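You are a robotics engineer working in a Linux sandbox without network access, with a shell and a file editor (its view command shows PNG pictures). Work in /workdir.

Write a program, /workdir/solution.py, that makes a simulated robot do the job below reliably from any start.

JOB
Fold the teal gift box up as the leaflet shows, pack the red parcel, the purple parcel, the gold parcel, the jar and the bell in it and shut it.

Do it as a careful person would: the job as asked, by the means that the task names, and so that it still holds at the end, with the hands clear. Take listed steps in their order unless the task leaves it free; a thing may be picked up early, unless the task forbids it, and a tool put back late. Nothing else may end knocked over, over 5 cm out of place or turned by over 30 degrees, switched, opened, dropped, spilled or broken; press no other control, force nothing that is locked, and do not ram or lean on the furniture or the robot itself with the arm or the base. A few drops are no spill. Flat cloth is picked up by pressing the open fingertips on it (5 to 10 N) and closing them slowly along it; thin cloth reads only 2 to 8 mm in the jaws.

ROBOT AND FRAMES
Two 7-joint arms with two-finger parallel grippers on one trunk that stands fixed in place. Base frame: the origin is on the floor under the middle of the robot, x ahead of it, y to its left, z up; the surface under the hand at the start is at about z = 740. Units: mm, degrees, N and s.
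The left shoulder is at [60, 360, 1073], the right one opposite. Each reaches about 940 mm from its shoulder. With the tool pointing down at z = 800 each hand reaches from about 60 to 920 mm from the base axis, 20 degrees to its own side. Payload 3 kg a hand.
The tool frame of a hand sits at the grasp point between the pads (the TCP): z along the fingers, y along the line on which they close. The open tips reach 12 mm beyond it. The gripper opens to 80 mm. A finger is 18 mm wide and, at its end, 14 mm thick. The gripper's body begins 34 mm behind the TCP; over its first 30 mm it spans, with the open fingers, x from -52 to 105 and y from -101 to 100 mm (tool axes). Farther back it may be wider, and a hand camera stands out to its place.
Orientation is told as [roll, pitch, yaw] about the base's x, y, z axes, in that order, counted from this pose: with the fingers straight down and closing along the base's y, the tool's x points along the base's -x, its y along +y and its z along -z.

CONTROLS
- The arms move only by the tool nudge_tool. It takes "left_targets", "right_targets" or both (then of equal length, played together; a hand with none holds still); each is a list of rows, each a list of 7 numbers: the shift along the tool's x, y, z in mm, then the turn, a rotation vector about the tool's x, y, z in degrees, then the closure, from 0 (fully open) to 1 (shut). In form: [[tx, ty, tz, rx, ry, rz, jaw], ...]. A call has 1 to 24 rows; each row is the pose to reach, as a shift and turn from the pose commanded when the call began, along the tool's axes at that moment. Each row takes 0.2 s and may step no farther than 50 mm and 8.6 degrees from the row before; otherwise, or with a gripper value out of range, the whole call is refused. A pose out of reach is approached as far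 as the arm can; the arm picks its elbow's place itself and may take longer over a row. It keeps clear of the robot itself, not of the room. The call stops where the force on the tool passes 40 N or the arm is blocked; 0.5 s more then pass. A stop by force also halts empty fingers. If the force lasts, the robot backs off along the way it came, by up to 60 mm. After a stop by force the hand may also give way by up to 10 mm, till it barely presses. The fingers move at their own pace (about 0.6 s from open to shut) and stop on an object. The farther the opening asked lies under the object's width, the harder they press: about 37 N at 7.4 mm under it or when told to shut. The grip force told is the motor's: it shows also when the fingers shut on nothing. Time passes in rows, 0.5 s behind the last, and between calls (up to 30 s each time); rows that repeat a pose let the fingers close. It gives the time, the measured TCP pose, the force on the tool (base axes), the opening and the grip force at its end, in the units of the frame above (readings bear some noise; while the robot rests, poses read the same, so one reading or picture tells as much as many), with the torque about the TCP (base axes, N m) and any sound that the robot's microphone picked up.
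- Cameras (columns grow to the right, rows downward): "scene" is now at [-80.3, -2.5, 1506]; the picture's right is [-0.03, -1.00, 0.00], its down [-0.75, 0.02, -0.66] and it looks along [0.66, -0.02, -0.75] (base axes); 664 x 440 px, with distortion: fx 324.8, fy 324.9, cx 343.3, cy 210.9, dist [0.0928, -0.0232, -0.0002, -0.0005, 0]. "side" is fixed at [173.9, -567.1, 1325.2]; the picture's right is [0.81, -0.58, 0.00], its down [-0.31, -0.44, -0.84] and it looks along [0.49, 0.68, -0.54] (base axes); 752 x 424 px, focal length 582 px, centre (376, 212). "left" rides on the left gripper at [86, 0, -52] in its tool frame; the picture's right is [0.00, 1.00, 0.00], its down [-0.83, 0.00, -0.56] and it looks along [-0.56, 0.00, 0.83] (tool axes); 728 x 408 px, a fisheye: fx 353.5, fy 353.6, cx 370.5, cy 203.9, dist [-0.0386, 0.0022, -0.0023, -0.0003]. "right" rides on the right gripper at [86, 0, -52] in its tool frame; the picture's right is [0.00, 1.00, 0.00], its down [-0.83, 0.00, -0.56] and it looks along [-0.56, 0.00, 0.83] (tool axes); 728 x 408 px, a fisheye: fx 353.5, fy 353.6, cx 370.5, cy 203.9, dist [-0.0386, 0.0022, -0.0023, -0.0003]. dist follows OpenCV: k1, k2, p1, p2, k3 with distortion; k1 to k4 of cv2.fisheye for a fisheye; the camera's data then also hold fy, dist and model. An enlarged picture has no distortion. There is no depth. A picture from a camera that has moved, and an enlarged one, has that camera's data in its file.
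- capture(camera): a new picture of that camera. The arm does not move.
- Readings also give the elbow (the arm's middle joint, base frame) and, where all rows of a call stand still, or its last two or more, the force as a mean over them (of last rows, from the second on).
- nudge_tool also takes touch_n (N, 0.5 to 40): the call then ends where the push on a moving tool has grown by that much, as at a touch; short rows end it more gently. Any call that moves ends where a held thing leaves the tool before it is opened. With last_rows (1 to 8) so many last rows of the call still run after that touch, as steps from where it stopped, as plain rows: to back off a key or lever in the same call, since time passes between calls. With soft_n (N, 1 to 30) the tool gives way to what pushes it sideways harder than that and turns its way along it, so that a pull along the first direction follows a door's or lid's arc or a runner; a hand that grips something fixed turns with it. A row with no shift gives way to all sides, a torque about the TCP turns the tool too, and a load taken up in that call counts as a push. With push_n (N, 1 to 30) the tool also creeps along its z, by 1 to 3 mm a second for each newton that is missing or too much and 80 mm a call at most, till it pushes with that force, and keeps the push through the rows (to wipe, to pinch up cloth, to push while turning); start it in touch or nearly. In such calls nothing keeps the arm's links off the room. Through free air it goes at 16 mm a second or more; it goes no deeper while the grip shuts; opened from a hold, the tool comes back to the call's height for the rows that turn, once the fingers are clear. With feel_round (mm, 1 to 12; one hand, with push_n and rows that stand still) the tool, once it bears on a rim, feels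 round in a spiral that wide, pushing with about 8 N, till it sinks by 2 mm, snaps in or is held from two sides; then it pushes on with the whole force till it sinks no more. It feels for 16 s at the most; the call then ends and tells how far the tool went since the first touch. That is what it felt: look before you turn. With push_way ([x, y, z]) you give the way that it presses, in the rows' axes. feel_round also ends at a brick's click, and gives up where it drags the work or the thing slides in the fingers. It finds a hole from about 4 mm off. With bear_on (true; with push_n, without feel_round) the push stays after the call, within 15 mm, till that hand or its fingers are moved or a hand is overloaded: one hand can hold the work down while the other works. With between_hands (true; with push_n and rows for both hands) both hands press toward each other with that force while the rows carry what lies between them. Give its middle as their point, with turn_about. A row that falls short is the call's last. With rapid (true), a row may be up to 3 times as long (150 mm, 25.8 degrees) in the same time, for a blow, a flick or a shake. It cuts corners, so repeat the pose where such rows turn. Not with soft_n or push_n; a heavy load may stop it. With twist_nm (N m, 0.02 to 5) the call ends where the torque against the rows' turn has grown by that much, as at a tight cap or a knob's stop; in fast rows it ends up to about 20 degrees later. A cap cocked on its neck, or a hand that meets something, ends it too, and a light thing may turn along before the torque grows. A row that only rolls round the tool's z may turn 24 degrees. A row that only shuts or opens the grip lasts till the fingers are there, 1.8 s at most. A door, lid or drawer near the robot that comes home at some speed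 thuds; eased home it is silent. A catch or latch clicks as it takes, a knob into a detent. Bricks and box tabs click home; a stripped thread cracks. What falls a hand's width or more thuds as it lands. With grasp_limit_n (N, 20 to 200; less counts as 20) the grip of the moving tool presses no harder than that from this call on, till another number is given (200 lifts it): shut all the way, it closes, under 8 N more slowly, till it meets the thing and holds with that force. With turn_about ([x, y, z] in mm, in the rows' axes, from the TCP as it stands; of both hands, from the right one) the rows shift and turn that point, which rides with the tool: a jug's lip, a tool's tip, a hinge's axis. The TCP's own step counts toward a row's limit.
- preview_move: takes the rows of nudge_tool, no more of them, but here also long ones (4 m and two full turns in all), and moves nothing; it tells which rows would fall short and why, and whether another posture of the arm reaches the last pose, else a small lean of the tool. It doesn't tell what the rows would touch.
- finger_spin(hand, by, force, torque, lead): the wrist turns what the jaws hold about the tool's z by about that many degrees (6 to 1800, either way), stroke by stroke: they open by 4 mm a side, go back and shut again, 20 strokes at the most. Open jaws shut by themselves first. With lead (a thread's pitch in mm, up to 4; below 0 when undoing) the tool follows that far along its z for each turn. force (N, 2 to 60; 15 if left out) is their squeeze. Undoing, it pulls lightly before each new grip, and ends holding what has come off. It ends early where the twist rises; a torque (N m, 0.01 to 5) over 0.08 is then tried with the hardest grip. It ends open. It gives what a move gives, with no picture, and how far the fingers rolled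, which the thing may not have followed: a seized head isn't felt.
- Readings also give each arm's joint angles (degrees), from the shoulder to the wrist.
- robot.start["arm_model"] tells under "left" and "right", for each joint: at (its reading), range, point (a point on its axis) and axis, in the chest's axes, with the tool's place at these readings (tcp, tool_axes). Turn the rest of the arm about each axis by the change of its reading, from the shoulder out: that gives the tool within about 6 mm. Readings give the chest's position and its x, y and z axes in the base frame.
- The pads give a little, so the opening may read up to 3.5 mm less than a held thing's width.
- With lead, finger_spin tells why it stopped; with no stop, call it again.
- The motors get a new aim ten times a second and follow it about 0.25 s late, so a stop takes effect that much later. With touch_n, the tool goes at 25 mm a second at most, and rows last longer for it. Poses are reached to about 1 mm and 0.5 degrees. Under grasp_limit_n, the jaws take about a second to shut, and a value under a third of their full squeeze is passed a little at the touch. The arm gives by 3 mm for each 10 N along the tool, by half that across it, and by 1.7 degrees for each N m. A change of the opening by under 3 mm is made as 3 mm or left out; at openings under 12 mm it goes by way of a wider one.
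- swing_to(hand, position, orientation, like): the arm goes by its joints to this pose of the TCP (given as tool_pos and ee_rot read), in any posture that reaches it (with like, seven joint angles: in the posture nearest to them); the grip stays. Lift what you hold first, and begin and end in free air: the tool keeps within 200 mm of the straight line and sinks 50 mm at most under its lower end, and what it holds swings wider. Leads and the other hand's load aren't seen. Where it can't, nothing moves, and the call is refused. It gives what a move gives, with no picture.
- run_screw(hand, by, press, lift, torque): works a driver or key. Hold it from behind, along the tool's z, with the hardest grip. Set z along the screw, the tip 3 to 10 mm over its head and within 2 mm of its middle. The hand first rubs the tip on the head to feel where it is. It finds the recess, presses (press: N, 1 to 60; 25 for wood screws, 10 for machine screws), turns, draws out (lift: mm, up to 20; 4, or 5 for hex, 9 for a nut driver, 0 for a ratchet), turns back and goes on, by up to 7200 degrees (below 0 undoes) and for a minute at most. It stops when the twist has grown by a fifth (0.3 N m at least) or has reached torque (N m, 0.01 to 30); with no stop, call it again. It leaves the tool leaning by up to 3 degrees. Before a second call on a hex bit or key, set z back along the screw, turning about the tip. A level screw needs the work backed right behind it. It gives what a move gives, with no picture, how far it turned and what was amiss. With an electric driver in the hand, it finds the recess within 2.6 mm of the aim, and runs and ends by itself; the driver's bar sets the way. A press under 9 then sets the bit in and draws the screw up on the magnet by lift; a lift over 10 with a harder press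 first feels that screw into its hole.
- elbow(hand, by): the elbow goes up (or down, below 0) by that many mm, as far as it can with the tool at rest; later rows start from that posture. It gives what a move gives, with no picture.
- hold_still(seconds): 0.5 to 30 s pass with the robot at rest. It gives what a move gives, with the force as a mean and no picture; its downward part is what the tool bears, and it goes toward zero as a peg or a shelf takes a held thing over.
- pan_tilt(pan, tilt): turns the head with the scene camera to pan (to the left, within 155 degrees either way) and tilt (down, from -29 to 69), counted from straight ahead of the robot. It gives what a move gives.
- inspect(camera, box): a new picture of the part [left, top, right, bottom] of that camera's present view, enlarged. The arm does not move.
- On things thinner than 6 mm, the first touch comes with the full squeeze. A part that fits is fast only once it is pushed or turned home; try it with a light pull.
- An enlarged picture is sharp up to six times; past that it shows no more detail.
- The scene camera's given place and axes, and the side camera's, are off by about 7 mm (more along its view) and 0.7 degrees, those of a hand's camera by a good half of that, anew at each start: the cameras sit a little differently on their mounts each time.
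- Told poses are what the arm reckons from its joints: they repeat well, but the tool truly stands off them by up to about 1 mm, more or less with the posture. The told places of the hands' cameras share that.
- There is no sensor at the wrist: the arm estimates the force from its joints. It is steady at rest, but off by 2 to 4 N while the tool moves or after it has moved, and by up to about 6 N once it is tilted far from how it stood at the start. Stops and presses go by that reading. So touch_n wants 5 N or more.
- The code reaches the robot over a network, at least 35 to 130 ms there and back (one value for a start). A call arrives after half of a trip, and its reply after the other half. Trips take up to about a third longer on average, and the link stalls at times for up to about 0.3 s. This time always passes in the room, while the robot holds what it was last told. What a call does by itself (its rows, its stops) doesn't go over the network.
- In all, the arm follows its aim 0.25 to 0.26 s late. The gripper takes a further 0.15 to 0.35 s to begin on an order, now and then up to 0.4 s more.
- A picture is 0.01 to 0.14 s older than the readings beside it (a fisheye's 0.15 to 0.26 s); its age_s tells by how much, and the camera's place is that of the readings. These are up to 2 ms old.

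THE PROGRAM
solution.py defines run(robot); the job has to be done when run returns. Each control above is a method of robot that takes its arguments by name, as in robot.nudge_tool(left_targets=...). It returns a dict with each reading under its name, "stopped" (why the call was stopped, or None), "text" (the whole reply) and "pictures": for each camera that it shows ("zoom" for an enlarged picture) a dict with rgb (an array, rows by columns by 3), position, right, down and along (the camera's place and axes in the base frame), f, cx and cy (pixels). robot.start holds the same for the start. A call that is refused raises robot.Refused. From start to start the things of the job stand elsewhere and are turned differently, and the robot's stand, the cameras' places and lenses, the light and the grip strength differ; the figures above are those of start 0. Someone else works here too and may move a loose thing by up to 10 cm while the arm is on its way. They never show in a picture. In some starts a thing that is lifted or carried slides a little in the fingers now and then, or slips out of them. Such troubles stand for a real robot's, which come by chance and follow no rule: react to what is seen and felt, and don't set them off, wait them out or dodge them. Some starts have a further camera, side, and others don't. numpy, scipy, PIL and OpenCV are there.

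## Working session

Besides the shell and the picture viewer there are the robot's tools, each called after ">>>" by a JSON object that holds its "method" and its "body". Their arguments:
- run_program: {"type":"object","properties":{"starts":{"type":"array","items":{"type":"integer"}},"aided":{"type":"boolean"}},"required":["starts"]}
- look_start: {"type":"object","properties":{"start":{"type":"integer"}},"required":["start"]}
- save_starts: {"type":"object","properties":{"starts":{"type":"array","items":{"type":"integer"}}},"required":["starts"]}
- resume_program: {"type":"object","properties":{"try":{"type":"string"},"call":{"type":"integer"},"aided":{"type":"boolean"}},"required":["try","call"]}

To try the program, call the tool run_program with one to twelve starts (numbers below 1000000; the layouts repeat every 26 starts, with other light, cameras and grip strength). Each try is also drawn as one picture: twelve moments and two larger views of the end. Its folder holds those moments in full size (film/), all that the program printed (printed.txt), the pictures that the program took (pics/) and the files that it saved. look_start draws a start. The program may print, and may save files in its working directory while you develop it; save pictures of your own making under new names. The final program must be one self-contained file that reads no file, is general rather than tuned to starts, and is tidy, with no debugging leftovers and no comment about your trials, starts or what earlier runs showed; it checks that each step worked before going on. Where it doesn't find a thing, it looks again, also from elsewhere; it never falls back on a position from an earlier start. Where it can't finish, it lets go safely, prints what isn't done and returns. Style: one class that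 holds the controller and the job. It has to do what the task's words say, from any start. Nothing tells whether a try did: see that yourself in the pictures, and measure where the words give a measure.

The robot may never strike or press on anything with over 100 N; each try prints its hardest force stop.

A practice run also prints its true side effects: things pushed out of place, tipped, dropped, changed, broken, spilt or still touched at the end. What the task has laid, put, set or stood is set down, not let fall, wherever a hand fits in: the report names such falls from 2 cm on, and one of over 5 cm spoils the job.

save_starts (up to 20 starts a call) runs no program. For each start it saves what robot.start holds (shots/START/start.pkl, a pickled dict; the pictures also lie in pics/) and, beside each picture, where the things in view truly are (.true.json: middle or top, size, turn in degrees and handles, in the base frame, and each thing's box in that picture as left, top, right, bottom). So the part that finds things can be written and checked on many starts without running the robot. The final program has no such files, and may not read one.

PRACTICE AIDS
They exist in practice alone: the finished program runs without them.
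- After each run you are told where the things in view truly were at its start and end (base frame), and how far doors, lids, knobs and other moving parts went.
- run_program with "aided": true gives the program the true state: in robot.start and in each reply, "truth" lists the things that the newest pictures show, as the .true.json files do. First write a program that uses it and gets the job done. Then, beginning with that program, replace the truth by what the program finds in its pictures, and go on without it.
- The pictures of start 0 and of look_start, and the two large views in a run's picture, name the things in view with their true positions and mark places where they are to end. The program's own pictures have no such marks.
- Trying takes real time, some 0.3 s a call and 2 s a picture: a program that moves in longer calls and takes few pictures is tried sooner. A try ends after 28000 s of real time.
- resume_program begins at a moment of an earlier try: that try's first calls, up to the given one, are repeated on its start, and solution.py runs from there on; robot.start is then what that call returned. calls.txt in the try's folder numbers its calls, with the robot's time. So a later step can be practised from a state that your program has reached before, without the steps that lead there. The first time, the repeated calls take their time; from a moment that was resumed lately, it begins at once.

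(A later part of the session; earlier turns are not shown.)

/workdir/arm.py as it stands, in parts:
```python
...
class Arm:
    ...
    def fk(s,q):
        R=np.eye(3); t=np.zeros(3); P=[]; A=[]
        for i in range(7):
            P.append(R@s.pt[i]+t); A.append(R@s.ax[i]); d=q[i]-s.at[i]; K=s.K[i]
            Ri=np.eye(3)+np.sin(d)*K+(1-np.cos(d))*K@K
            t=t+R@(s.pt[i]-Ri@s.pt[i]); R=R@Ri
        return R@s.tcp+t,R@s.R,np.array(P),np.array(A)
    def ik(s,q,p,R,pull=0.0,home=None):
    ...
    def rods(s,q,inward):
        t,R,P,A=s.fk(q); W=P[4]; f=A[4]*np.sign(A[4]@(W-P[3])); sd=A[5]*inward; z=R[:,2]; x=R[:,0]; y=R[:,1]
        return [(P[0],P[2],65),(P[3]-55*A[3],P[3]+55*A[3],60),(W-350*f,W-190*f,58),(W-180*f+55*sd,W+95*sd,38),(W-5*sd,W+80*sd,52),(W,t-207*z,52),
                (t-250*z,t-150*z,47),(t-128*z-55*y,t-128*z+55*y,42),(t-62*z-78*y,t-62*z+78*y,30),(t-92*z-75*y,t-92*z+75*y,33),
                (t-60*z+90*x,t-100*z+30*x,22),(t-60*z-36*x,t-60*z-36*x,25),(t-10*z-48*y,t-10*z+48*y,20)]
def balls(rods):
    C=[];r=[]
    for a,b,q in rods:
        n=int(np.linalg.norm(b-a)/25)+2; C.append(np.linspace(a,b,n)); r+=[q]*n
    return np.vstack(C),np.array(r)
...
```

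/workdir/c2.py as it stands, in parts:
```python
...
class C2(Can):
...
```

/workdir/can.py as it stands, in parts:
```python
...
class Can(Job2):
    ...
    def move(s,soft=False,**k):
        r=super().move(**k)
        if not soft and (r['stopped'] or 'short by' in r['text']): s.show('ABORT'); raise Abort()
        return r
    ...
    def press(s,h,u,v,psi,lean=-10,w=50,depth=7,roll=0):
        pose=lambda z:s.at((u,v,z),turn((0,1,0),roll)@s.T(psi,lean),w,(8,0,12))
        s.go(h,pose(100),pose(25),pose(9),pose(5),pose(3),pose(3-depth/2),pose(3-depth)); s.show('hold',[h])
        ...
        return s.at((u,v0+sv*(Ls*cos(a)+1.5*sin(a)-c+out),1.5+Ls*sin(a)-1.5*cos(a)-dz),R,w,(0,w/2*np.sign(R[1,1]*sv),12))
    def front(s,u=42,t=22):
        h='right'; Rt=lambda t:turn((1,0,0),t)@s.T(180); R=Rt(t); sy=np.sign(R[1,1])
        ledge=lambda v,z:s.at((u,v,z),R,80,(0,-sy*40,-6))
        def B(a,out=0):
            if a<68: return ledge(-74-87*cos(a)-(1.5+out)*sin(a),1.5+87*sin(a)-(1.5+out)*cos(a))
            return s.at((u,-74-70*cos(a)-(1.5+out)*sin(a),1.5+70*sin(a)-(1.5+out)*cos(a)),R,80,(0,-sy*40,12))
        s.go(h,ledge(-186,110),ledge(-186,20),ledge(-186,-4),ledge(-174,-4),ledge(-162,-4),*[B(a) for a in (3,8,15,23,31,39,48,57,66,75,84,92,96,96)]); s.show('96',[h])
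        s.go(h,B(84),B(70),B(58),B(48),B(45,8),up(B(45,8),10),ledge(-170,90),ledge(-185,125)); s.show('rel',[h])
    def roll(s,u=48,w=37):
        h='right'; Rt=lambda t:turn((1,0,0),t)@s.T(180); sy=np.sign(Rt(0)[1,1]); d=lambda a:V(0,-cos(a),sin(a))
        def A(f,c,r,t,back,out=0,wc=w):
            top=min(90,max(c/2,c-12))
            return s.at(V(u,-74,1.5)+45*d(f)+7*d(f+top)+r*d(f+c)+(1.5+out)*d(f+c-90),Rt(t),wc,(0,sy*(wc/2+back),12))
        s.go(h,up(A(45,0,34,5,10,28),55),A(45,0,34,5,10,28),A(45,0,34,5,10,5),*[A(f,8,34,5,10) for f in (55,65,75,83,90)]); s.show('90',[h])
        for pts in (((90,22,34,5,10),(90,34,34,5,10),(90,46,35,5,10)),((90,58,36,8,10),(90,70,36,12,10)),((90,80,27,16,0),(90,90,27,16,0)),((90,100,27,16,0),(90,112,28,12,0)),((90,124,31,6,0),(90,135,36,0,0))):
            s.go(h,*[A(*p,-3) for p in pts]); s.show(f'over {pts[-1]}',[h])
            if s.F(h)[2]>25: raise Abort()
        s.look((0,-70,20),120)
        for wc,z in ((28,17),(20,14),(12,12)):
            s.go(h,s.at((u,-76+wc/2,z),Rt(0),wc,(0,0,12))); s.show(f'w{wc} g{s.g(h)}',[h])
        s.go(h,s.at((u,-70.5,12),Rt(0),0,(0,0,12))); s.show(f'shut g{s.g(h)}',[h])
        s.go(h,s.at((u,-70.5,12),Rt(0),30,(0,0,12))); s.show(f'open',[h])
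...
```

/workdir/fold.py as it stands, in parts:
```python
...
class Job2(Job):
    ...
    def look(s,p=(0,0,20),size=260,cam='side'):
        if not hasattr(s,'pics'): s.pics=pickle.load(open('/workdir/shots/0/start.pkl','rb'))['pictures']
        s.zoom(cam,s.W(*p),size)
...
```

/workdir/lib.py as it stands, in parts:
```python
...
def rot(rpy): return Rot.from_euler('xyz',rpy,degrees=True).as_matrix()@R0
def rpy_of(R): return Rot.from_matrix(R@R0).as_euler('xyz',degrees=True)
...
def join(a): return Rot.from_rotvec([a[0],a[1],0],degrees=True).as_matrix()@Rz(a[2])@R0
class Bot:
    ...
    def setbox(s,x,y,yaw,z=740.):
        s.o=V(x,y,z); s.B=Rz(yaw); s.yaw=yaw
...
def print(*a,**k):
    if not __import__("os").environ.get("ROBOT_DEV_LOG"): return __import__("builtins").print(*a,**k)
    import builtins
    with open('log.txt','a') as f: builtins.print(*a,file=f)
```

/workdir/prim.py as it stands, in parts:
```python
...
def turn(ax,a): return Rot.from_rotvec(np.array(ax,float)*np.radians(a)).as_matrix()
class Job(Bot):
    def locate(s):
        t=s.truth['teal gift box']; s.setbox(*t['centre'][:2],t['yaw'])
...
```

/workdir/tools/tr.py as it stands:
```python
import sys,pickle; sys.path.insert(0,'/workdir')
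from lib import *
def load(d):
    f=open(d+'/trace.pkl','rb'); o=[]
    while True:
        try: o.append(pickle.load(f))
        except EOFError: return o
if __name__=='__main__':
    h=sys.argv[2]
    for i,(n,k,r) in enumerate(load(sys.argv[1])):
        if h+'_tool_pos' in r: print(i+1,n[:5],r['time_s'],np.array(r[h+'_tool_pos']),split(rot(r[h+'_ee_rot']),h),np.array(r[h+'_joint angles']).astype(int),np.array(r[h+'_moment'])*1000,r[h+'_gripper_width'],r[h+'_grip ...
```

```bash
cd /workdir; ./q 230
```

```text
16:59:45
== 045_start0
#1 115: r [119.8 -66.8 36.4] F[-0.4 -1.5 -3.1] w55.7 j[6, -8, 24, 56] || RFE=116.8 RS=90.3 LS=59.2 box[479, 187, 741] y-90.0 t0
#2 top g0.1: r [114.7 -43.5 35.2] F[ 0.3 -1.1 -1.3] w17.1 j[6, -8, 26, 54] || RFE=159.5 RS=88.5 RBE=-33.9 box[479, 187, 741] y-90.0 t0
#4 rel: r [116.8 -88.7 95.5] F[ 0.1 0.3 -2.7] w56.0 j[8, -6, 30, 56] || RFE=88.8 RS=83.1 box[479, 187, 741] y-90.0 t0
#5 115: r [119.2 67.4 35.2] F[ 0. 1.2 -1.8] w56.0 j[4, -5, 35, 44] || RBE=113.8 RS=87.2 box[479, 187, 741] y-90.0 t0
#6 top g0.4: r [114.6 44. 35.4] F[-0.7 0.6 -0.8] w17.1 j[5, -5, 33, 46] || RBE=158.8 RS=89.7 box[479, 187, 741] y-90.0 t0
#8 rel: r [117.5 89.2 94.6] F[ 1. 2. -3.] w56.3 j[5, -4, 42, 42] || RBE=88.6 RS=83.7 box[479, 187, 741] y-90.0 t0
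#11 hold: r [48.9 1. 16.6] F[ 5.3 -4.2 14.7] w50.1 j[22, -21, 24, -29] || box[479, 187, 741] y-90.0 t0
#12 136: l [-107.5 -21.4 38. ] F[-10. 0.3 4.9] w0.0 j[11, -19, 9, 24] || LS=139.3 LFE=-7.8 LBE=-7.8 box[479, 187, 741] y-90.0 t0
#13 top: l [-102. -21.5 31.1] F[-17.4 -3.4 18.9] w0.0 j[10, -20, 8, 25] || LS=150.6 LFE=-38.7 LBE=-38.7 box[479, 187, 741] y-90.0 t0
#14 held: l [-99.9 -21.2 27.1] F[-9.8 -1.3 9.3] w0.0 j[10, -21, 8, 26] || LS=159.3 LFE=-73.5 LBE=-73.5 box[479, 187, 741] y-90.0 t0
#15 rel: l [-144.7 -22. 117.3] F[ 0.5 -1.5 1.3] w0.0 j[25, 0, 22, 3] || LS=87.8 LFE=-36.9 LBE=-36.9 box[480, 187, 741] y-90.0 t0
#16 115: l [-118.7 66.3 35.1] F[-0.7 0.4 2.9] w55.7 j[14, -18, 18, 19] || LBE=115.5 LS=88.5 LLW=0.9 box[480, 187, 741] y-90.0 t0
#17 top g0.3: l [-114.8 43.1 34.4] F[-1.7 1.6 1.3] w17.4 j[14, -19, 15, 21] || LBE=158.5 LS=89.3 box[480, 187, 741] y-90.0 t0
#19 rel: l [-116.8 87.2 94.4] F[2.2 0.7 0.1] w56.3 j[19, -12, 27, 15] || LBE=88.2 LS=84.7 box[480, 187, 741] y-90.0 t0
#20 115: l [-118.6 -68.9 34.6] F[1.1 1.6 0. ] w56.3 j[6, -14, 4, 19] || LFE=109.7 LS=88.9 box[481, 186, 741] y-91.0 t0
#21 top g1.1: l [-114.4 -45.4 34.3] F[-1.2 3.4 0.2] w16.8 j[7, -13, 6, 18] || LFE=157.8 LS=90.7 box[481, 186, 741] y-91.0 t0
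#23 rel: l [-116.7 -90.1 94.5] F[0.4 0.5 1.5] w56.0 j[21, 5, 14, 5] || LFE=88.5 LS=86.2 box[481, 187, 741] y-91.0 t0
#27 hold: l [-50. 32.4 15.4] F[-3.7 -3.3 24.2] w40.3 j[16, -30, 15, -112] || box[480, 186, 741] y-91.0 t0
 SHORT right hand out of reach, approached as far as the arm can: row 14 (row 14: the arm would meet the other arm; short by 14.0 mm and 0.0 degrees)
#28 ABORT: l [-49.9 32.5 15.4] F[-3.7 -2.7 23.6] w40.3 j[16, -30, 15, -112] | r [ 42.6 -116.4 41.5] F[ 1.5 -2.3 -5.8] w80.1 j[11, -61, 29, 23] || WT=6.9 IW=5.6 FW=15.1 box[480, 186, 741] y-91.0 t0
```

```bash
cd /workdir
cat > mock.py <<'E'
"""Kinematic stand-in for the robot: reports reach, joint margins and arm-arm gap."""
from arm import *
import copy,builtins
class Refused(Exception): pass
class Mock:
    Refused=Refused
    def __init__(s,n=0,state=None,quiet=False):
        s.start=pickle.load(open(f'/workdir/shots/{n}/start.pkl','rb')); st=state or s.start
        s.arm={h:Arm(s.start['arm_model'][h],np.array(s.start['chest position'])) for h in ('left','right')}
        s.q={h:np.radians(st[h+'_joint angles']) for h in s.arm}; s.w={h:st[h+'_gripper_width'] for h in s.arm}
        s.cmd={h:(np.array(st[h+'_tool_pos']),rot(st[h+'_ee_rot'])) for h in s.arm}; s.t=0; s.log=[]; s.quiet=quiet; s.tag=''
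        s.start={**s.start,**s.read()}
    def read(s):
        r={'stopped':None,'text':'','time_s':round(s.t,1),'pictures':{}}
        for h in s.arm:
            r.update({h+'_tool_pos':list(s.cmd[h][0]),h+'_ee_rot':list(rpy_of(s.cmd[h][1])),h+'_wrist_force':[0,0,12.],h+'_moment':[0,0,0],h+'_gripper_width':max(2.4,s.w[h]),h+'_grip_force':20.,h+'_joint angles':list(np.degrees(s.q[h])),h+'_elbow':list(s.arm[h].fk(s.q[h])[2][3])})
        return r
    def gap(s): return gap(balls(s.arm['left'].rods(s.q['left'],IN['left'])),balls(s.arm['right'].rods(s.q['right'],IN['right'])))
    def nudge_tool(s,left_targets=None,right_targets=None,**k):
        T={h:t for h,t in (('left',left_targets),('right',right_targets)) if t}; c0=dict(s.cmd); g=999; err=0; lim=(999,''); dq=0
        for i in range(len(next(iter(T.values())))):
            for h,t in T.items():
                p0,R0_=c0[h]; p=p0+R0_@np.array(t[i][:3]); R=R0_@Rot.from_rotvec(t[i][3:6],degrees=True).as_matrix()
                q,e=s.arm[h].ik(s.q[h],p,R); dq=max(dq,np.degrees(abs(q-s.q[h])).max()); s.q[h]=q; s.cmd[h]=(p,R); s.w[h]=80*(1-t[i][6]); err=max(err,e)
                m=np.degrees(np.minimum(q-s.arm[h].rng[:,0],s.arm[h].rng[:,1]-q)); lim=min(lim,(round(m.min()),f'{h[0]}j{m.argmin()+1}'))
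            g=min(g,s.gap()); s.t+=.2
        s.t+=.6; s.log.append((s.tag,round(g),round(err),lim,round(dq)))
        if not s.quiet: builtins.print(f'   mock {len(s.log)} {"".join(h[0] for h in T)} gap {g:.0f} err {err:.0f} lim {lim} dq {dq:.0f}')
        return s.read()
    def __getattr__(s,n): return lambda **k:s.read()
IN={'left':1,'right':-1}
def state(run,i):
    f=open(run+'/trace.pkl','rb'); L=[]
    try:
        while 1: L.append(pickle.load(f))
    except EOFError: pass
    return L[i-1][2]
E
grep -n "rods" tools/cl*.py | head -4; cat runs/045_start0/calls.txt | sed -n '36,70p' | cut -c1-90
```

```text
tools/cl.py:40:            qs,e=solve(arms[h],b,ws); BB[h]=[balls(arms[h].rods(q,1 if h=='right' else -1)) for q in qs]
tools/clear.py:16:                q,e=a.ik(a.ik(q,b.W(*p),b.B@Rz(o[0]/2)@R0)[0] if q is a.at else q,b.W(*p),b.B@Rz(o[0])@Ry(o[1])@R0); err=max(err,e); BB[h].append(balls(a.rods(q,1 if h=='right' else -1)))
36 88.7 s nudge_tool
37 91.2 s hold_still
38 93.4 s nudge_tool
39 97.4 s nudge_tool
40 99.0 s nudge_tool
41 101.1 s hold_still
42 103.3 s nudge_tool
43 107.8 s nudge_tool
44 109.4 s nudge_tool
45 111.5 s hold_still
46 113.5 s nudge_tool
47 114.7 s nudge_tool
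48 117.7 s nudge_tool
49 122.1 s nudge_tool
50 125.5 s nudge_tool
51 126.8 s nudge_tool
52 129.4 s hold_still
53 131.5 s nudge_tool
54 135.7 s nudge_tool
55 137.3 s nudge_tool
56 139.4 s hold_still
57 141.3 s nudge_tool
58 145.9 s nudge_tool
59 148.3 s nudge_tool
60 150.4 s hold_still
61 152.3 s nudge_tool
62 152.4 s inspect
63 153.8 s nudge_tool
64 158.4 s nudge_tool
65 160.6 s nudge_tool
66 164.0 s nudge_tool
```

```bash
cd /workdir; sed -i "s/IN={'left':1,'right':-1}/IN={'left':-1,'right':1}/" mock.py; cat > /tmp/t1.py <<'E'
import sys; sys.path.insert(0,'/workdir')
from mock import *
import c2,lib,builtins
for m in (c2,lib,__import__('can'),__import__('fold')): m.print=lambda *a,**k:None
from c2 import *
print=builtins.print
st=state('/workdir/runs/045_start0',25)
for (u,v,psi,lean,w,ur) in ((-55,40,-60,0,40,42),(-80,20,0,-10,40,50),(-80,20,0,-15,40,55),(-80,20,0,-15,30,70),(-85,25,-30,-15,30,55),(-70,20,0,-20,40,42),(-70,20,0,-20,40,0)):
    r=Mock(0,st,True); s=C2(r); s.look=lambda *a:None; s.setbox(480,186,-91)
    s.move(right=[s.at((120,-150,130),s.T(180),80)],left=[s.at((-80,30,120),s.T(psi),40)])
    s.press('left',u,v,psi,lean=lean,w=w); s.front(ur); s.roll(ur)
    print((u,v,psi,lean,w,ur),[l[1] for l in r.log],min(l[3] for l in r.log),max(l[2] for l in r.log))
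E
python /tmp/t1.py
```

```text
(-55, 40, -60, 0, 40, 42) [40, 46, -17, -15, -14, -18, -20, -17, -19, -20, -19, -21, -22, -23, -23] (7, 'lj4') 0
(-80, 20, 0, -10, 40, 50) [34, 63, -10, -8, -8, -12, -11, -5, -10, -16, -17, -17, -18, -18, -18] (8, 'lj4') 0
(-80, 20, 0, -15, 40, 55) [34, 67, -2, -2, -1, -1, 1, 6, 3, -11, -11, -11, -10, -10, -10] (8, 'lj4') 0
(-80, 20, 0, -15, 30, 70) [34, 67, 13, 13, 14, 14, 15, 20, 16, 4, 4, 4, 5, 5, 5] (8, 'lj4') 0
(-85, 25, -30, -15, 30, 55) [40, 76, 10, 11, 13, 11, 14, 19, 22, 3, 3, 5, 6, 6, 6] (8, 'lj4') 0
(-70, 20, 0, -20, 40, 42) [34, 65, -15, -13, -11, -13, -10, -3, 3, -20, -19, -18, -16, -16, -16] (8, 'lj4') 0
(-70, 20, 0, -20, 40, 0) [34, 65, -57, -54, -48, -52, -47, -35, -26, -57, -56, -53, -50, -50, -50] (8, 'lj4') 0
```

```bash
cd /workdir; cat > /tmp/t2.py <<'E'
import json,glob,numpy as np
E=json.load(open('tools/edge.json'))
rows=[]
for n in range(26):
    T={}
    for f in glob.glob(f'shots/{n}/pics/*.true.json'):
        d=json.load(open(f)); d=d if isinstance(d,list) else d.get('things',d)
        for t in d: T[t['name']]=t
    b=T['teal gift box']; lf=T.get('wish box leaflet')
    ym=-999
    for k in ('red parcel','purple parcel','gold parcel','jar','bell'):
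        t=T.get(k)
        if t: 
            a=np.radians(t['yaw']); ym=max(ym,t['centre'][1]+(abs(np.sin(a))*50.5+abs(np.cos(a))*25 if 'parcel' in k else 21))
    e=E[str(n)] if isinstance(E,dict) else E[n]
    rows.append((e if np.isscalar(e) else e[0],n,b['centre'][:2],b['yaw'],lf and lf['centre'][:2],lf and lf['yaw'],round(ym)))
for r in sorted(rows): print(r)
E
python /tmp/t2.py; ls view; sed -n 1,30p tools/ortho.py
```

```text
(211.0, 13, [402.0, 179.0], 19.0, [716.0, 140.0], -91.0, -8)
(297.0, 3, [545.0, 219.0], 3.0, None, None, -15)
(341.0, 25, [573.0, 236.0], -13.0, None, None, 57)
(351.0, 2, [532.0, 159.0], 18.0, [905.0, 138.0], -93.0, -52)
(356.0, 16, [494.0, 215.0], -5.0, [882.0, 186.0], -94.0, 15)
(378.0, 4, [588.0, 320.0], -1.0, None, None, 77)
(385.0, 24, [567.0, 182.0], 1.0, None, None, -28)
(387.0, 6, [618.0, 169.0], 3.0, None, None, 0)
(387.0, 12, [601.0, 323.0], 14.0, None, None, 103)
(387.0, 14, [557.0, 154.0], 14.0, None, None, -68)
(389.0, 5, [567.0, 217.0], 20.0, None, None, -5)
(394.0, 10, [603.0, 225.0], 27.0, None, None, -56)
(396.0, 0, [568.0, 123.0], 4.0, None, None, -48)
(398.0, 22, [624.0, 137.0], 13.0, None, None, -87)
(400.0, 23, [633.0, 214.0], 22.0, None, None, -41)
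(408.0, 9, [598.0, 191.0], 27.0, None, None, -13)
(428.0, 21, [656.0, 169.0], -29.0, None, None, -23)
(440.0, 8, [702.0, 175.0], 4.0, None, None, -39)
(445.0, 18, [629.0, 172.0], 28.0, None, None, -5)
(446.0, 17, [674.0, 111.0], 7.0, None, None, -120)
(448.0, 11, [643.0, 151.0], 8.0, None, None, -31)
(449.0, 1, [667.0, 306.0], 4.0, None, None, 85)
(449.0, 15, [712.0, 212.0], 17.0, None, None, 24)
(486.0, 19, [709.0, 256.0], 23.0, None, None, 27)
(491.0, 7, [666.0, 207.0], -28.0, None, None, -74)
(548.0, 20, [716.0, 222.0], -1.0, None, None, -28)
all.png
all2.png
fing.png
leaf1.png
leaf2.png
m.png
m1.png
ortho.png
scenes_a.png
scenes_b.png
scenes_c.png
import sys; sys.path.insert(0,'/workdir')
from lib import *
import glob
def ortho(pic,o,yaw,ur,vr,sc,z=743):
    us=np.arange(ur[1],ur[0],-1/sc); vs=np.arange(vr[1],vr[0],-1/sc)
    U,Vv=np.meshgrid(us,vs,indexing='ij')
    P=np.stack([U,Vv,0*U],-1)@Rz(yaw).T+V(o[0],o[1],z)
    px=project(pic,P).astype(np.float32)
    return cv2.remap(pic['rgb'],px[...,0],px[...,1],cv2.INTER_LINEAR)
def grid(im,ur,vr,sc,st=20):
    im=im.copy()
    for u in range(int(np.ceil(ur[0]/st))*st,ur[1],st):
        y=int((ur[1]-u)*sc); cv2.line(im,(0,y),(12,y),(255,255,0),1); cv2.putText(im,str(u),(14,y+4),0,.4,(255,255,0),1)
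    for v in range(int(np.ceil(vr[0]/st))*st,vr[1],st):
        x=int((vr[1]-v)*sc); cv2.line(im,(x,0),(x,12),(255,255,0),1); cv2.putText(im,str(v),(x-10,24),0,.4,(255,255,0),1)
    return im
```

View /workdir/view/all.png

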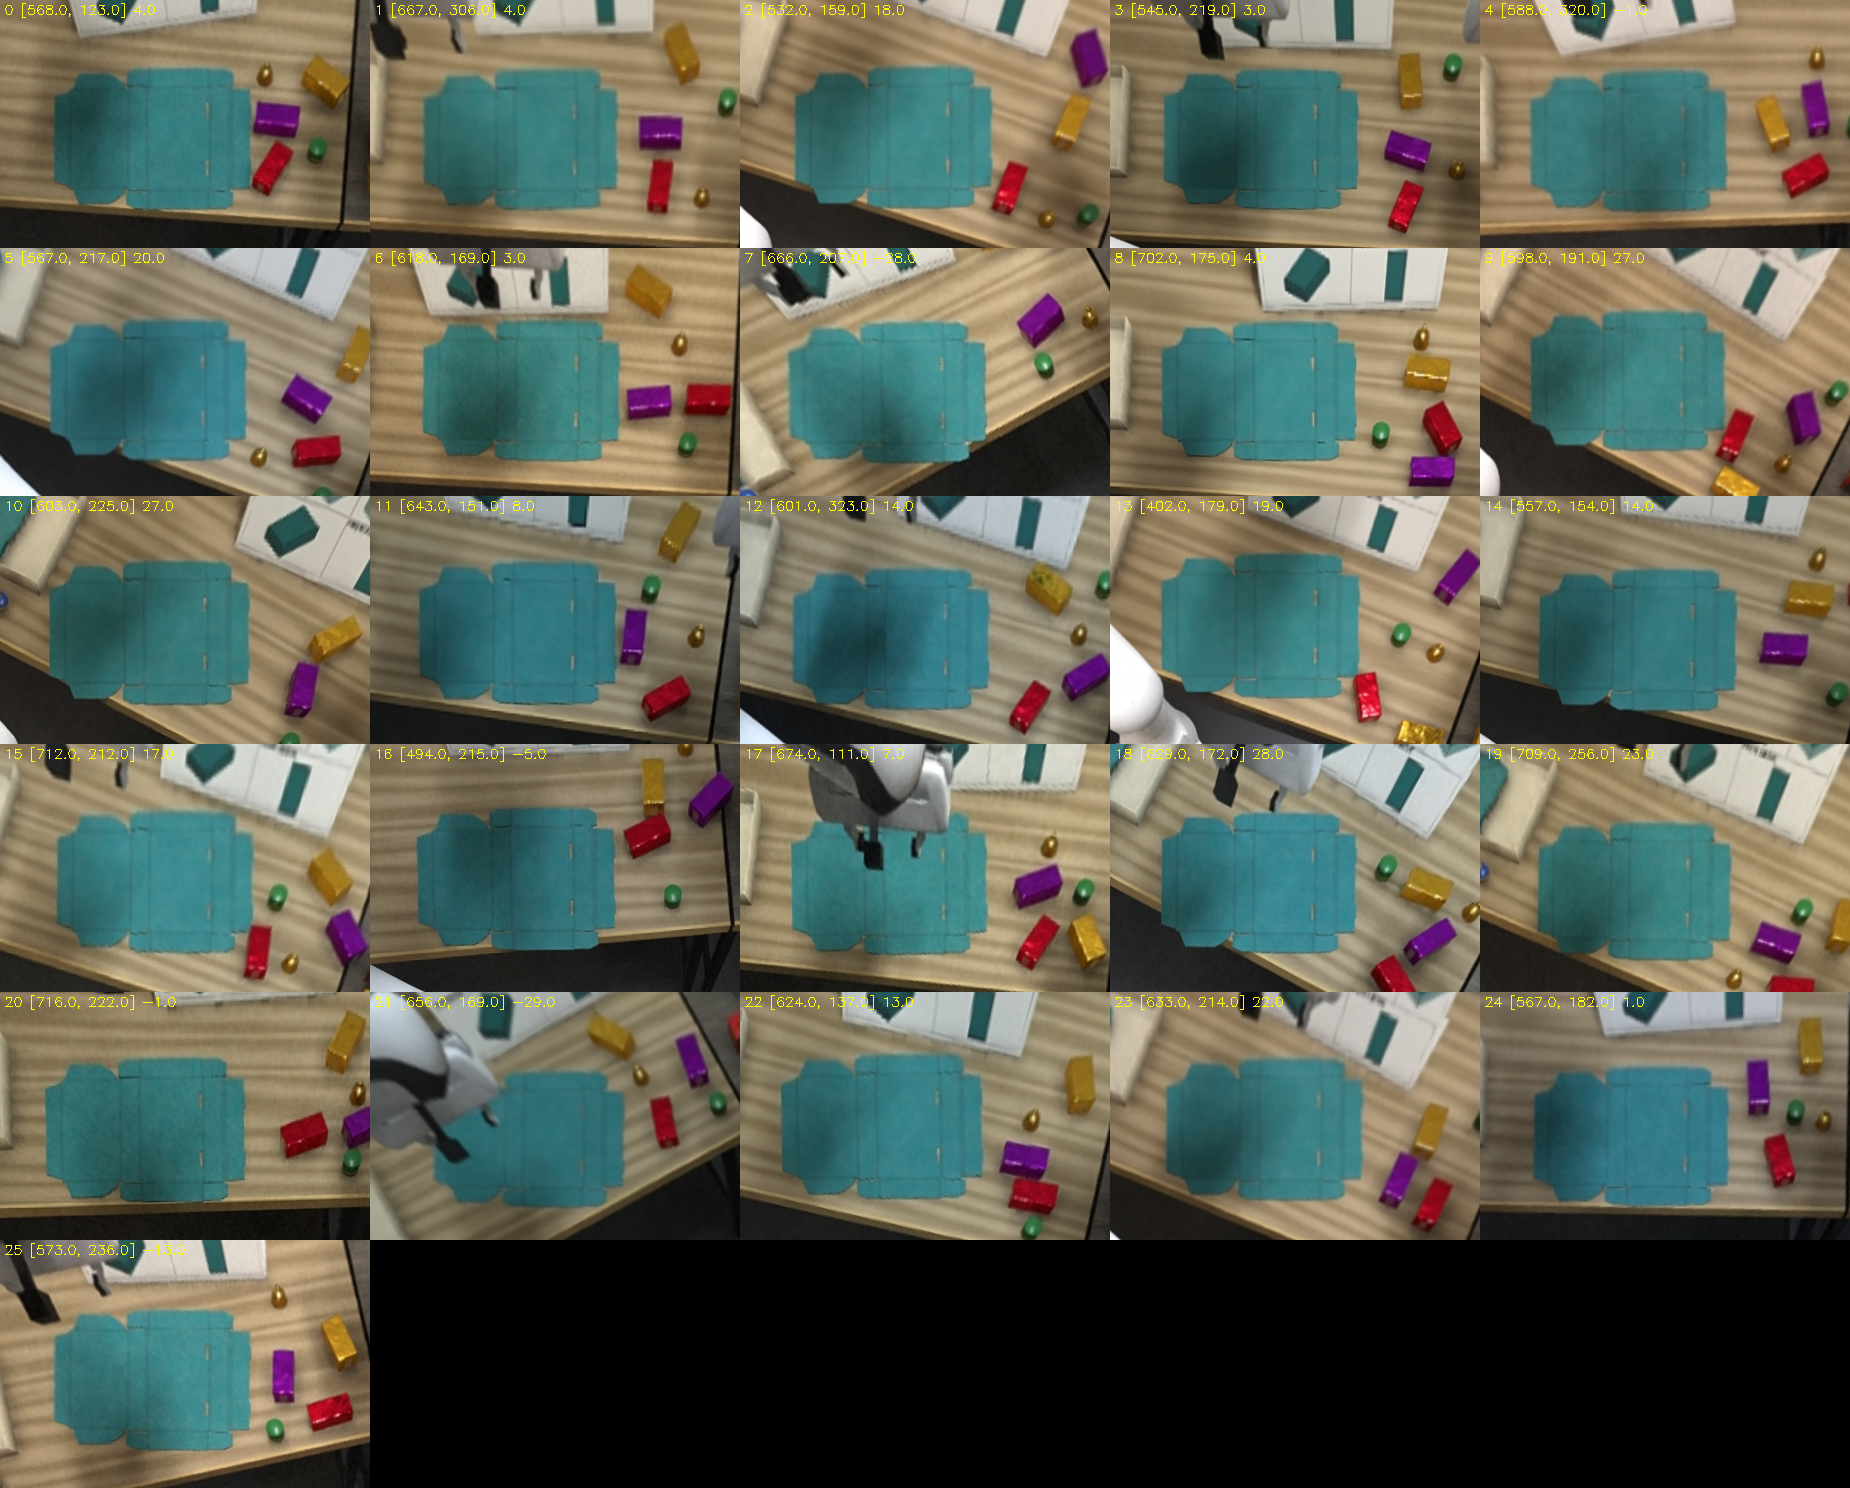

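```bash
cd /workdir; python - <<'E'
t=open('can.py').read()
t=t.replace("def front(s,u=42,t=22):","def front(s,u=42,t=22,lean=-12):").replace("def roll(s,u=48,w=37):","def roll(s,u=48,w=37,lean=-12):").replace("Rt=lambda t:turn((1,0,0),t)@s.T(180)","Rt=lambda t:turn((1,0,0),t)@s.T(180,lean)")
open('can.py','w').write(t)
t=open('/tmp/t1.py').read()
t=t[:t.index('for (u,v')]+'''
for (u,v,psi,lean,w,ur,lr) in ((-75,20,0,-12,40,42,-12),(-75,20,0,-12,40,30,-15),(-80,20,0,-15,40,30,-15),(-75,20,-20,-12,40,42,-12),(-75,20,0,-12,40,0,-20)):
    r=Mock(0,st,True); s=C2(r); s.look=lambda *a:None; s.setbox(480,186,-91)
    s.move(right=[s.at((120,-150,130),s.T(180),80)],left=[s.at((-80,30,120),s.T(psi),40)])
    s.press('left',u,v,psi,lean=lean,w=w); s.front(ur,lean=lr); s.roll(ur,lean=lr)
    print((u,v,psi,lean,w,ur,lr),[l[1] for l in r.log],min(l[3] for l in r.log),max(l[2] for l in r.log),max(l[4] for l in r.log))
'''
open('/tmp/t1.py','w').write(t)
E
python /tmp/t1.py
cat > solution.py <<'E'
import sys,os; sys.path.insert(0,'/workdir'); os.environ['ROBOT_DEV_LOG']='1'
from c2 import *
def run(robot):
    try: main(C2(robot))
    except Abort: pass
def main(s):
    s.setbox(480,186,-91)
    s.move(right=[s.at((120,-150,130),s.T(180),80)],left=[s.at((-80,30,120),s.T(0),40)]); s.locate()
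    s.press('left',-75,20,0,lean=-12,w=40); s.locate()
    s.front(); s.locate(); s.roll(42); s.look()
E
```

```text
(-75, 20, 0, -12, 40, 42, -12) [34, 60, 5, 7, 9, 10, 11, 17, 20, 15, 15, 15, 15, 15, 15] (8, 'lj4') 0 14
(-75, 20, 0, -12, 40, 30, -15) [34, 60, 0, 1, 4, 5, 8, 13, 18, 14, 14, 15, 15, 15, 15] (8, 'lj4') 0 16
(-80, 20, 0, -15, 40, 30, -15) [34, 67, 6, 9, 10, 11, 14, 18, 23, 20, 21, 21, 22, 22, 22] (8, 'lj4') 0 16
(-75, 20, -20, -12, 40, 42, -12) [40, 66, 10, 12, 13, 14, 17, 21, 26, 19, 19, 20, 20, 20, 20] (8, 'lj4') 0 14
(-75, 20, 0, -12, 40, 0, -20) [34, 60, -20, -22, -13, -13, -8, -1, 4, 2, 3, 3, 4, 4, 4] (8, 'lj4') 0 19
```

>>> {"method": "resume_program", "body": {"try": "045_start0", "call": 63, "aided": true}}

```text
start 0: the program ran to its end; ended at 172 s after 7 calls; force stops 1, the hardest at 48 N; side effects: wish box is still touched; wish box inner is still touched; picture: runs/046_start0/film.png
truly, at the start (base frame, mm): teal gift box middle [568.0, 123.0, 741.0], turned 4.0 degrees; red parcel middle [501.0, -100.0, 757.0], turned 152.0 degrees; teal gift box inside top [568.0, 125.0, 743.0], turned 4.0 degrees; purple parcel middle [614.0, -102.0, 757.0], turned -93.0 degrees; gold parcel middle [708.0, -207.0, 757.0], turned -125.0 degrees; jar middle [551.0, -200.0, 756.0], turned 7.0 degrees; bell middle [725.0, -69.0, 757.0], turned 180.0 degrees; teal gift box right back ear middle [705.0, 229.0, 741.0], turned to 0.0 degrees (shut 90.0, open 0.0); red saddle middle [598.0, -345.0, 760.0], turned -5.0 degrees; teal gift box back wall middle [561.0, 220.0, 741.0], turned to -0.0 degrees (shut 90.0, open 0.0); teal gift box right lid wing middle [688.0, 323.0, 741.0], turned to 0.0 degrees (shut 90.0,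 open 0.0); teal gift box lid middle [555.0, 311.0, 741.0], turned to 0.0 degrees (shut 90.0, open 0.0); teal gift box right side middle [712.0, 133.0, 741.0], turned to 0.0 degrees (shut 90.0, open 0.0); wooden elephant middle [714.0, -452.0, 791.0], turned -86.0 degrees; red wheel with axle middle [598.0, -470.0, 768.0], turned -69.0 degrees; yellow seat middle [503.0, -345.0, 751.0], turned 3.0 degrees
truly, at the end (base frame, mm): teal gift box middle [517.0, 214.0, 742.0], turned -69.0 degrees; red parcel middle [500.0, -101.0, 757.0], turned 153.0 degrees; teal gift box inside top [519.0, 214.0, 743.0], turned -69.0 degrees; purple parcel middle [617.0, -101.0, 757.0], turned -96.0 degrees; gold parcel middle [708.0, -207.0, 757.0], turned -125.0 degrees; jar middle [551.0, -200.0, 756.0], turned 7.0 degrees; bell middle [725.0, -69.0, 757.0], turned 180.0 degrees; teal gift box inner wall middle [437.0, 183.0, 815.0], turned to 4.4 degrees (shut 90.0, open 0.0); teal gift box wall top middle [438.0, 184.0, 790.0], turned to 5.1 degrees (shut 90.0, open 0.0); teal gift box left side middle [474.0, 329.0, 765.0], turned to 86.2 degrees (shut 90.0, open 0.0); teal gift box left back ear middle [550.0, 330.0, 766.0], turned to 87.9 degrees (shut 90.0, open 0.0); teal gift box front wall middle [443.0, 186.0, 764.0], turned to 77.2 degrees (shut 90.0, open 0.0); teal gift box left front ear middle [417.0, 277.0, 767.0], turned to 88.3 degrees (shut 90.0, open 0.0); teal gift box back wall middle [607.0, 248.0, 741.0], turned to 0.3 degrees (shut 90.0, open 0.0); teal gift box right front ear middle [484.0, 99.0, 768.0], turned to 88.2 degrees (shut 90.0, open 0.0); teal gift box right back ear middle [619.0, 147.0, 767.0], turned to 88.0 degrees (shut 90.0, open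 0.0)
truly, parts that move: teal gift box right back ear turns from 90 (shut) to 0 (open) degrees: 0 at the start, -33.9 to 158.9 on the way, 88 at the end; teal gift box back wall turns from 90 (shut) to 0 (open) degrees: -0 at the start, -0 to 0.3 on the way, 0.3 at the end; teal gift box right lid wing turns from 90 (shut) to 0 (open) degrees: 0 at the start, 0 to 0.5 on the way, 0.5 at the end; teal gift box lid turns from 90 (shut) to 0 (open) degrees: 0 at the start, 0 to 0 on the way, -0 at the end; teal gift box right side turns from 90 (shut) to 0 (open) degrees: 0 at the start, 0 to 90.3 on the way, 83.7 at the end; teal gift box left side turns from 90 (shut) to 0 (open) degrees: 59.2 at the start, 59.2 to 159.3 on the way, 86.2 at the end; teal gift box left back ear turns from 90 (shut) to 0 (open) degrees: 0.1 at the start, -73.5 to 158.5 on the way, 87.9 at the end; teal gift box right front ear turns from 90 (shut) to 0 (open) degrees: -33.8 at the start, -33.8 to 159.5 on the way, 88.2 at the end
```

```bash
cd /workdir; ./q 230; ./m 1 '*zoom' 2 750
```

```text
17:05:31
== 046_start0
#2 hold: l [-69.9 20.1 16.9] F[-0.6 -6.5 23.2] w39.8 j[25, 1, 8, -87] || LS=86.2 LBE=88.1 LFE=88.5 RFE=88.8 RBE=88.5 box[480, 186, 741] y-91.0 t0
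#3 96: r [ 44.8 -40. 97.9] F[ 4.9 -11.3 0.7] w80.1 j[10, -59, 14, 12] || IW=0.9 WT=2.5 FW=82.6 RS=83.7 box[488, 187, 741] y-88.0 t0
#4 rel: r [ 40.8 -145.7 133.9] F[ 2.6 1.4 -2.8] w80.1 j[10, -61, 17, 23] || WT=1.4 FW=40.0 box[488, 187, 741] y-88.0 t0
#5 90: r [ 46.5 -105.1 95.9] F[ 8.9 -15. 0.6] w34.7 j[29, -31, 19, -14] || IW=2.3 WT=3.7 FW=81.7 box[496, 189, 743] y-85.0 t1
#6 over (90, 46, 35, 5, 10): r [ 44.4 -80.1 90.5] F[ 9.7 -21.8 12.3] w34.2 j[28, -32, 18, -16] || IW=7.3 WT=8.1 FW=77.7 box[509, 205, 741] y-75.0 t0
 stopped: stopped in row 2 (right hand): the force on the tool passed its limit at 48 N (the readings are from after the stop)
#7 ABORT: l [-73.4 26.4 17.6] F[-2.8 2.3 2.9] w40.0 j[23, 1, 10, -85] | r [ 42.9 -74.9 85.2] F[ 2. -1.7 -2.8] w36.7 j[20, -39, 13, -9] || IW=4.9 WT=5.6 box[517, 213, 742] y-69.0 t0Traceback (most recent call last):
  File "/workdir/./m", line 14, in <module>
    cv2.imwrite('/workdir/view/m.png',np.vstack([np.hstack(ims[i:i+cols]) for i in range(0,len(ims),cols)])); print(d,len(fs))
                                      ~~~~~~~~~^^^^^^^^^^^^^^^^^^^^^^^^^^^^^^^^^^^^^^^^^^^^^^^^^^^^^^^^^^^^
    return _nx.concatenate(arrs, 0, dtype=dtype, casting=casting)
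           ~~~~~~~~~~~~~~~^^^^^^^^^^^^^^^^^^^^^^^^^^^^^^^^^^^^^^^
ValueError: need at least one array to concatenate
```

```bash
cd /workdir; ls runs/046_start0 runs/046_start0/film runs/046_start0/pics | head -50; python tools/tr.py 2>&1 | tail -12 | cut -c1-250
```

```text
runs/046_start0:
calls.txt
film
film.png
log.txt
printed.txt
solution.py
trace.pkl

runs/046_start0/film:
00_91s.png
01_97s.png
02_103s.png
03_109s.png
04_118s.png
05_125s.png
06_125s.png
07_136s.png
08_146s.png
09_154s.png
10_165s.png
11_172s.png
Traceback (most recent call last):
  File "/workdir/tools/tr.py", line 9, in <module>
    h=sys.argv[2]
      ~~~~~~~~^^^
IndexError: list index out of rangels: cannot access 'runs/046_start0/pics': No such file or directory
```

View /workdir/runs/046_start0/film.png

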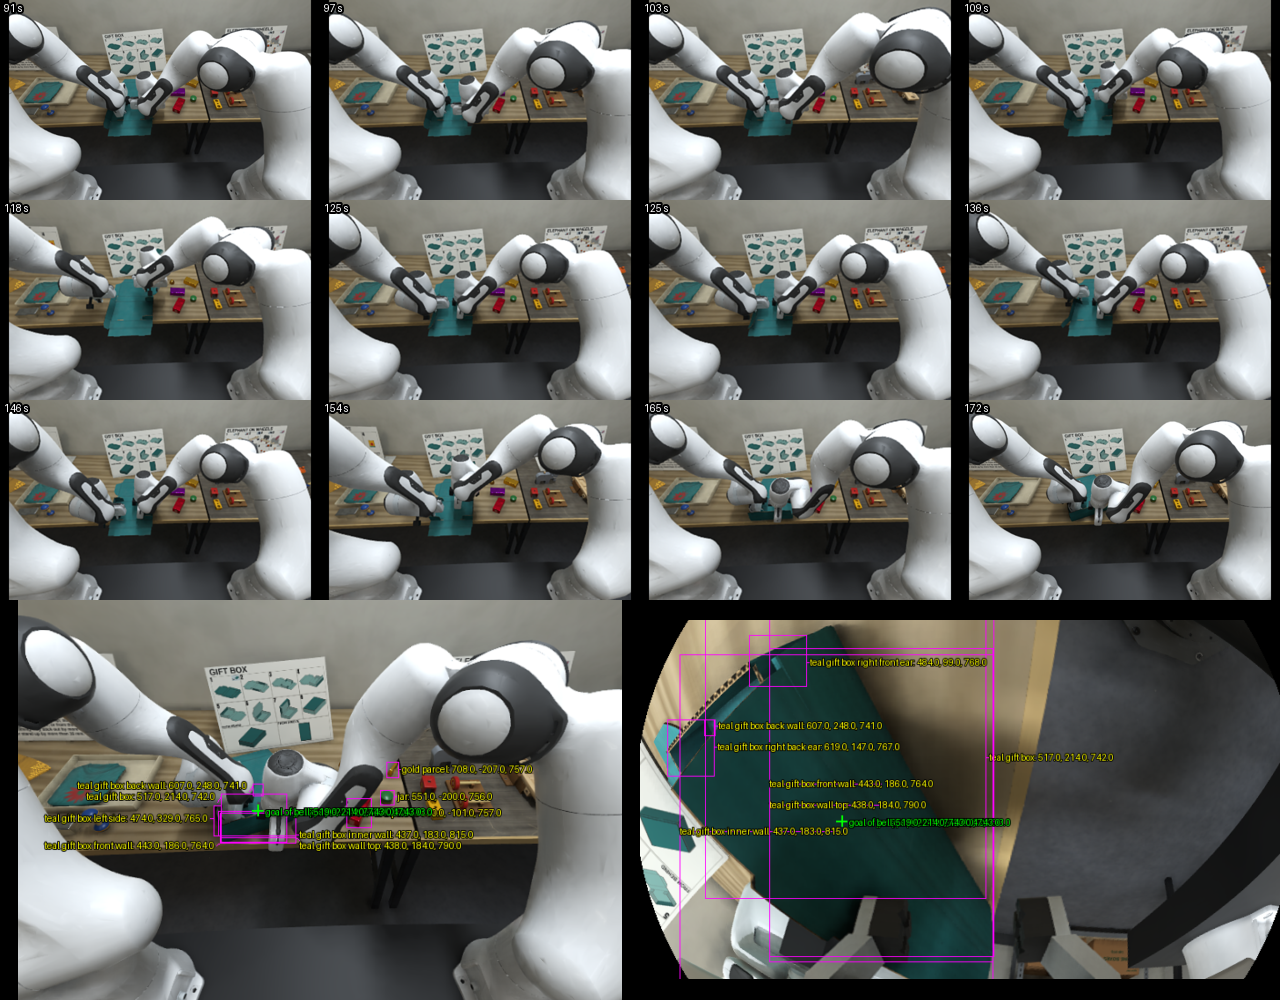

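```bash
cd /workdir
python - <<'E'
t=open('/tmp/t1.py').read()
t=t[:t.index('for (u,v')]+'''
for (u,v,psi,lean,w,ur,lr) in ((-55,82,0,-12,80,42,-12),(-55,82,0,-12,80,20,-15),(-55,82,0,-10,80,0,-20),(-50,82,0,-10,80,20,-12),(-50,82,0,-10,80,30,-12)):
    r=Mock(0,st,True); s=C2(r); s.look=lambda *a:None; s.setbox(480,186,-91)
    s.move(right=[s.at((120,-150,130),s.T(180),80)],left=[s.at((-80,30,120),s.T(psi),40)])
    s.press('left',u,v,psi,lean=lean,w=w); s.front(ur,lean=lr); s.roll(ur,lean=lr)
    print((u,v,psi,lean,w,ur,lr),[l[1] for l in r.log],min(l[3] for l in r.log),max(l[2] for l in r.log),max(l[4] for l in r.log))
'''
open('/tmp/t1.py','w').write(t)
E
python /tmp/t1.py
sed -i "s/s.press('left',-75,20,0,lean=-12,w=40)/s.press('left',-55,82,0,lean=-10,w=80,depth=8)/; s/s.T(0),40)/s.T(0),80)/; s/s.front(); s.locate(); s.roll(42)/s.front(30,lean=-14); s.locate(); s.roll(30,lean=-14)/" solution.py
```

```text
(-55, 82, 0, -12, 80, 42, -12) [34, 71, 2, 5, 10, 3, 4, 11, 15, 17, 17, 19, 21, 21, 21] (8, 'lj4') 0 14
(-55, 82, 0, -12, 80, 20, -15) [34, 71, -13, -11, -4, -11, -10, -2, 3, 6, 7, 9, 11, 11, 11] (8, 'lj4') 0 15
(-55, 82, 0, -10, 80, 0, -20) [34, 68, -25, -23, -15, -21, -19, -12, -6, 0, 3, 5, 7, 7, 7] (8, 'lj4') 0 19
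(-50, 82, 0, -10, 80, 20, -12) [34, 64, -25, -22, -17, -24, -23, -16, -11, -9, -9, -7, -5, -5, -5] (8, 'lj4') 0 13
(-50, 82, 0, -10, 80, 30, -12) [34, 64, -15, -12, -8, -15, -13, -7, -2, -1, 0, 1, 3, 4, 4] (8, 'lj4') 0 13
```

>>> {"method": "resume_program", "body": {"try": "045_start0", "call": 63, "aided": true}}

```text
start 0: the program ran to its end; ended at 174 s after 9 calls; force stops 1, the hardest at 40 N; side effects: wish box is still touched; wish box inner is still touched; wish box lid is still touched; picture: runs/047_start0/film.png
truly, at the start (base frame, mm): teal gift box middle [568.0, 123.0, 741.0], turned 4.0 degrees; red parcel middle [501.0, -100.0, 757.0], turned 152.0 degrees; teal gift box inside top [568.0, 125.0, 743.0], turned 4.0 degrees; purple parcel middle [614.0, -102.0, 757.0], turned -93.0 degrees; gold parcel middle [708.0, -207.0, 757.0], turned -125.0 degrees; jar middle [551.0, -200.0, 756.0], turned 7.0 degrees; bell middle [725.0, -69.0, 757.0], turned 180.0 degrees; teal gift box right back ear middle [705.0, 229.0, 741.0], turned to 0.0 degrees (shut 90.0, open 0.0); red saddle middle [598.0, -345.0, 760.0], turned -5.0 degrees; teal gift box back wall middle [561.0, 220.0, 741.0], turned to -0.0 degrees (shut 90.0, open 0.0); teal gift box right lid wing middle [688.0, 323.0, 741.0], turned to 0.0 degrees (shut 90.0, open 0.0); teal gift box lid middle [555.0, 311.0, 741.0], turned to 0.0 degrees (shut 90.0, open 0.0); teal gift box right side middle [712.0, 133.0, 741.0], turned to 0.0 degrees (shut 90.0, open 0.0); wooden elephant middle [714.0, -452.0, 791.0], turned -86.0 degrees; red wheel with axle middle [598.0, -470.0, 768.0], turned -69.0 degrees; yellow seat middle [503.0, -345.0, 751.0], turned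 3.0 degrees
truly, at the end (base frame, mm): teal gift box middle [486.0, 186.0, 741.0], turned -90.0 degrees; red parcel middle [500.0, -101.0, 757.0], turned 153.0 degrees; teal gift box inside top [488.0, 186.0, 743.0], turned -90.0 degrees; purple parcel middle [617.0, -101.0, 757.0], turned -96.0 degrees; gold parcel middle [708.0, -207.0, 757.0], turned -125.0 degrees; jar middle [551.0, -200.0, 756.0], turned 7.0 degrees; bell middle [725.0, -69.0, 757.0], turned 180.0 degrees; teal gift box wall top middle [420.0, 186.0, 788.0], turned to 57.2 degrees (shut 90.0, open 0.0); teal gift box inner wall middle [444.0, 186.0, 796.0], turned to 8.1 degrees (shut 90.0, open 0.0); teal gift box front wall middle [414.0, 186.0, 764.0], turned to 96.6 degrees (shut 90.0, open 0.0); teal gift box back wall middle [583.0, 187.0, 741.0], turned to 0.0 degrees (shut 90.0, open 0.0); teal gift box left back ear middle [557.0, 290.0, 770.0], turned to 88.1 degrees (shut 90.0, open 0.0); teal gift box right front ear middle [432.0, 81.0, 769.0], turned to 124.9 degrees (shut 90.0, open 0.0); teal gift box left side middle [485.0, 314.0, 763.0], turned to 74.8 degrees (shut 90.0, open 0.0); teal gift box lid middle [674.0, 187.0, 741.0], turned to 0.0 degrees (shut 90.0, open 0.0); teal gift box right side middle [487.0, 59.0, 763.0], turned to 75.3 degrees (shut 90.0, open 0.0)
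truly, parts that move: teal gift box right back ear turns from 90 (shut) to 0 (open) degrees: 0 at the start, 0 to 88.5 on the way, 88.5 at the end; teal gift box back wall turns from 90 (shut) to 0 (open) degrees: -0 at the start, -0 to 0.1 on the way, 0 at the end; teal gift box right lid wing turns from 90 (shut) to 0 (open) degrees: 0 at the start, 0 to 0 on the way, 0 at the end; teal gift box lid turns from 90 (shut) to 0 (open) degrees: 0 at the start, 0 to 0 on the way, 0 at the end; teal gift box right side turns from 90 (shut) to 0 (open) degrees: 0 at the start, 0 to 83.7 on the way, 75.3 at the end; teal gift box left front ear turns from 90 (shut) to 0 (open) degrees: 88.5 at the start, 88.5 to 88.5 on the way, 88.5 at the end; teal gift box left side turns from 90 (shut) to 0 (open) degrees: 86.2 at the start, 71.7 to 86.2 on the way, 74.8 at the end; teal gift box right front ear turns from 90 (shut) to 0 (open) degrees: 88.8 at the start, 88.8 to 145.9 on the way, 124.9 at the end
```

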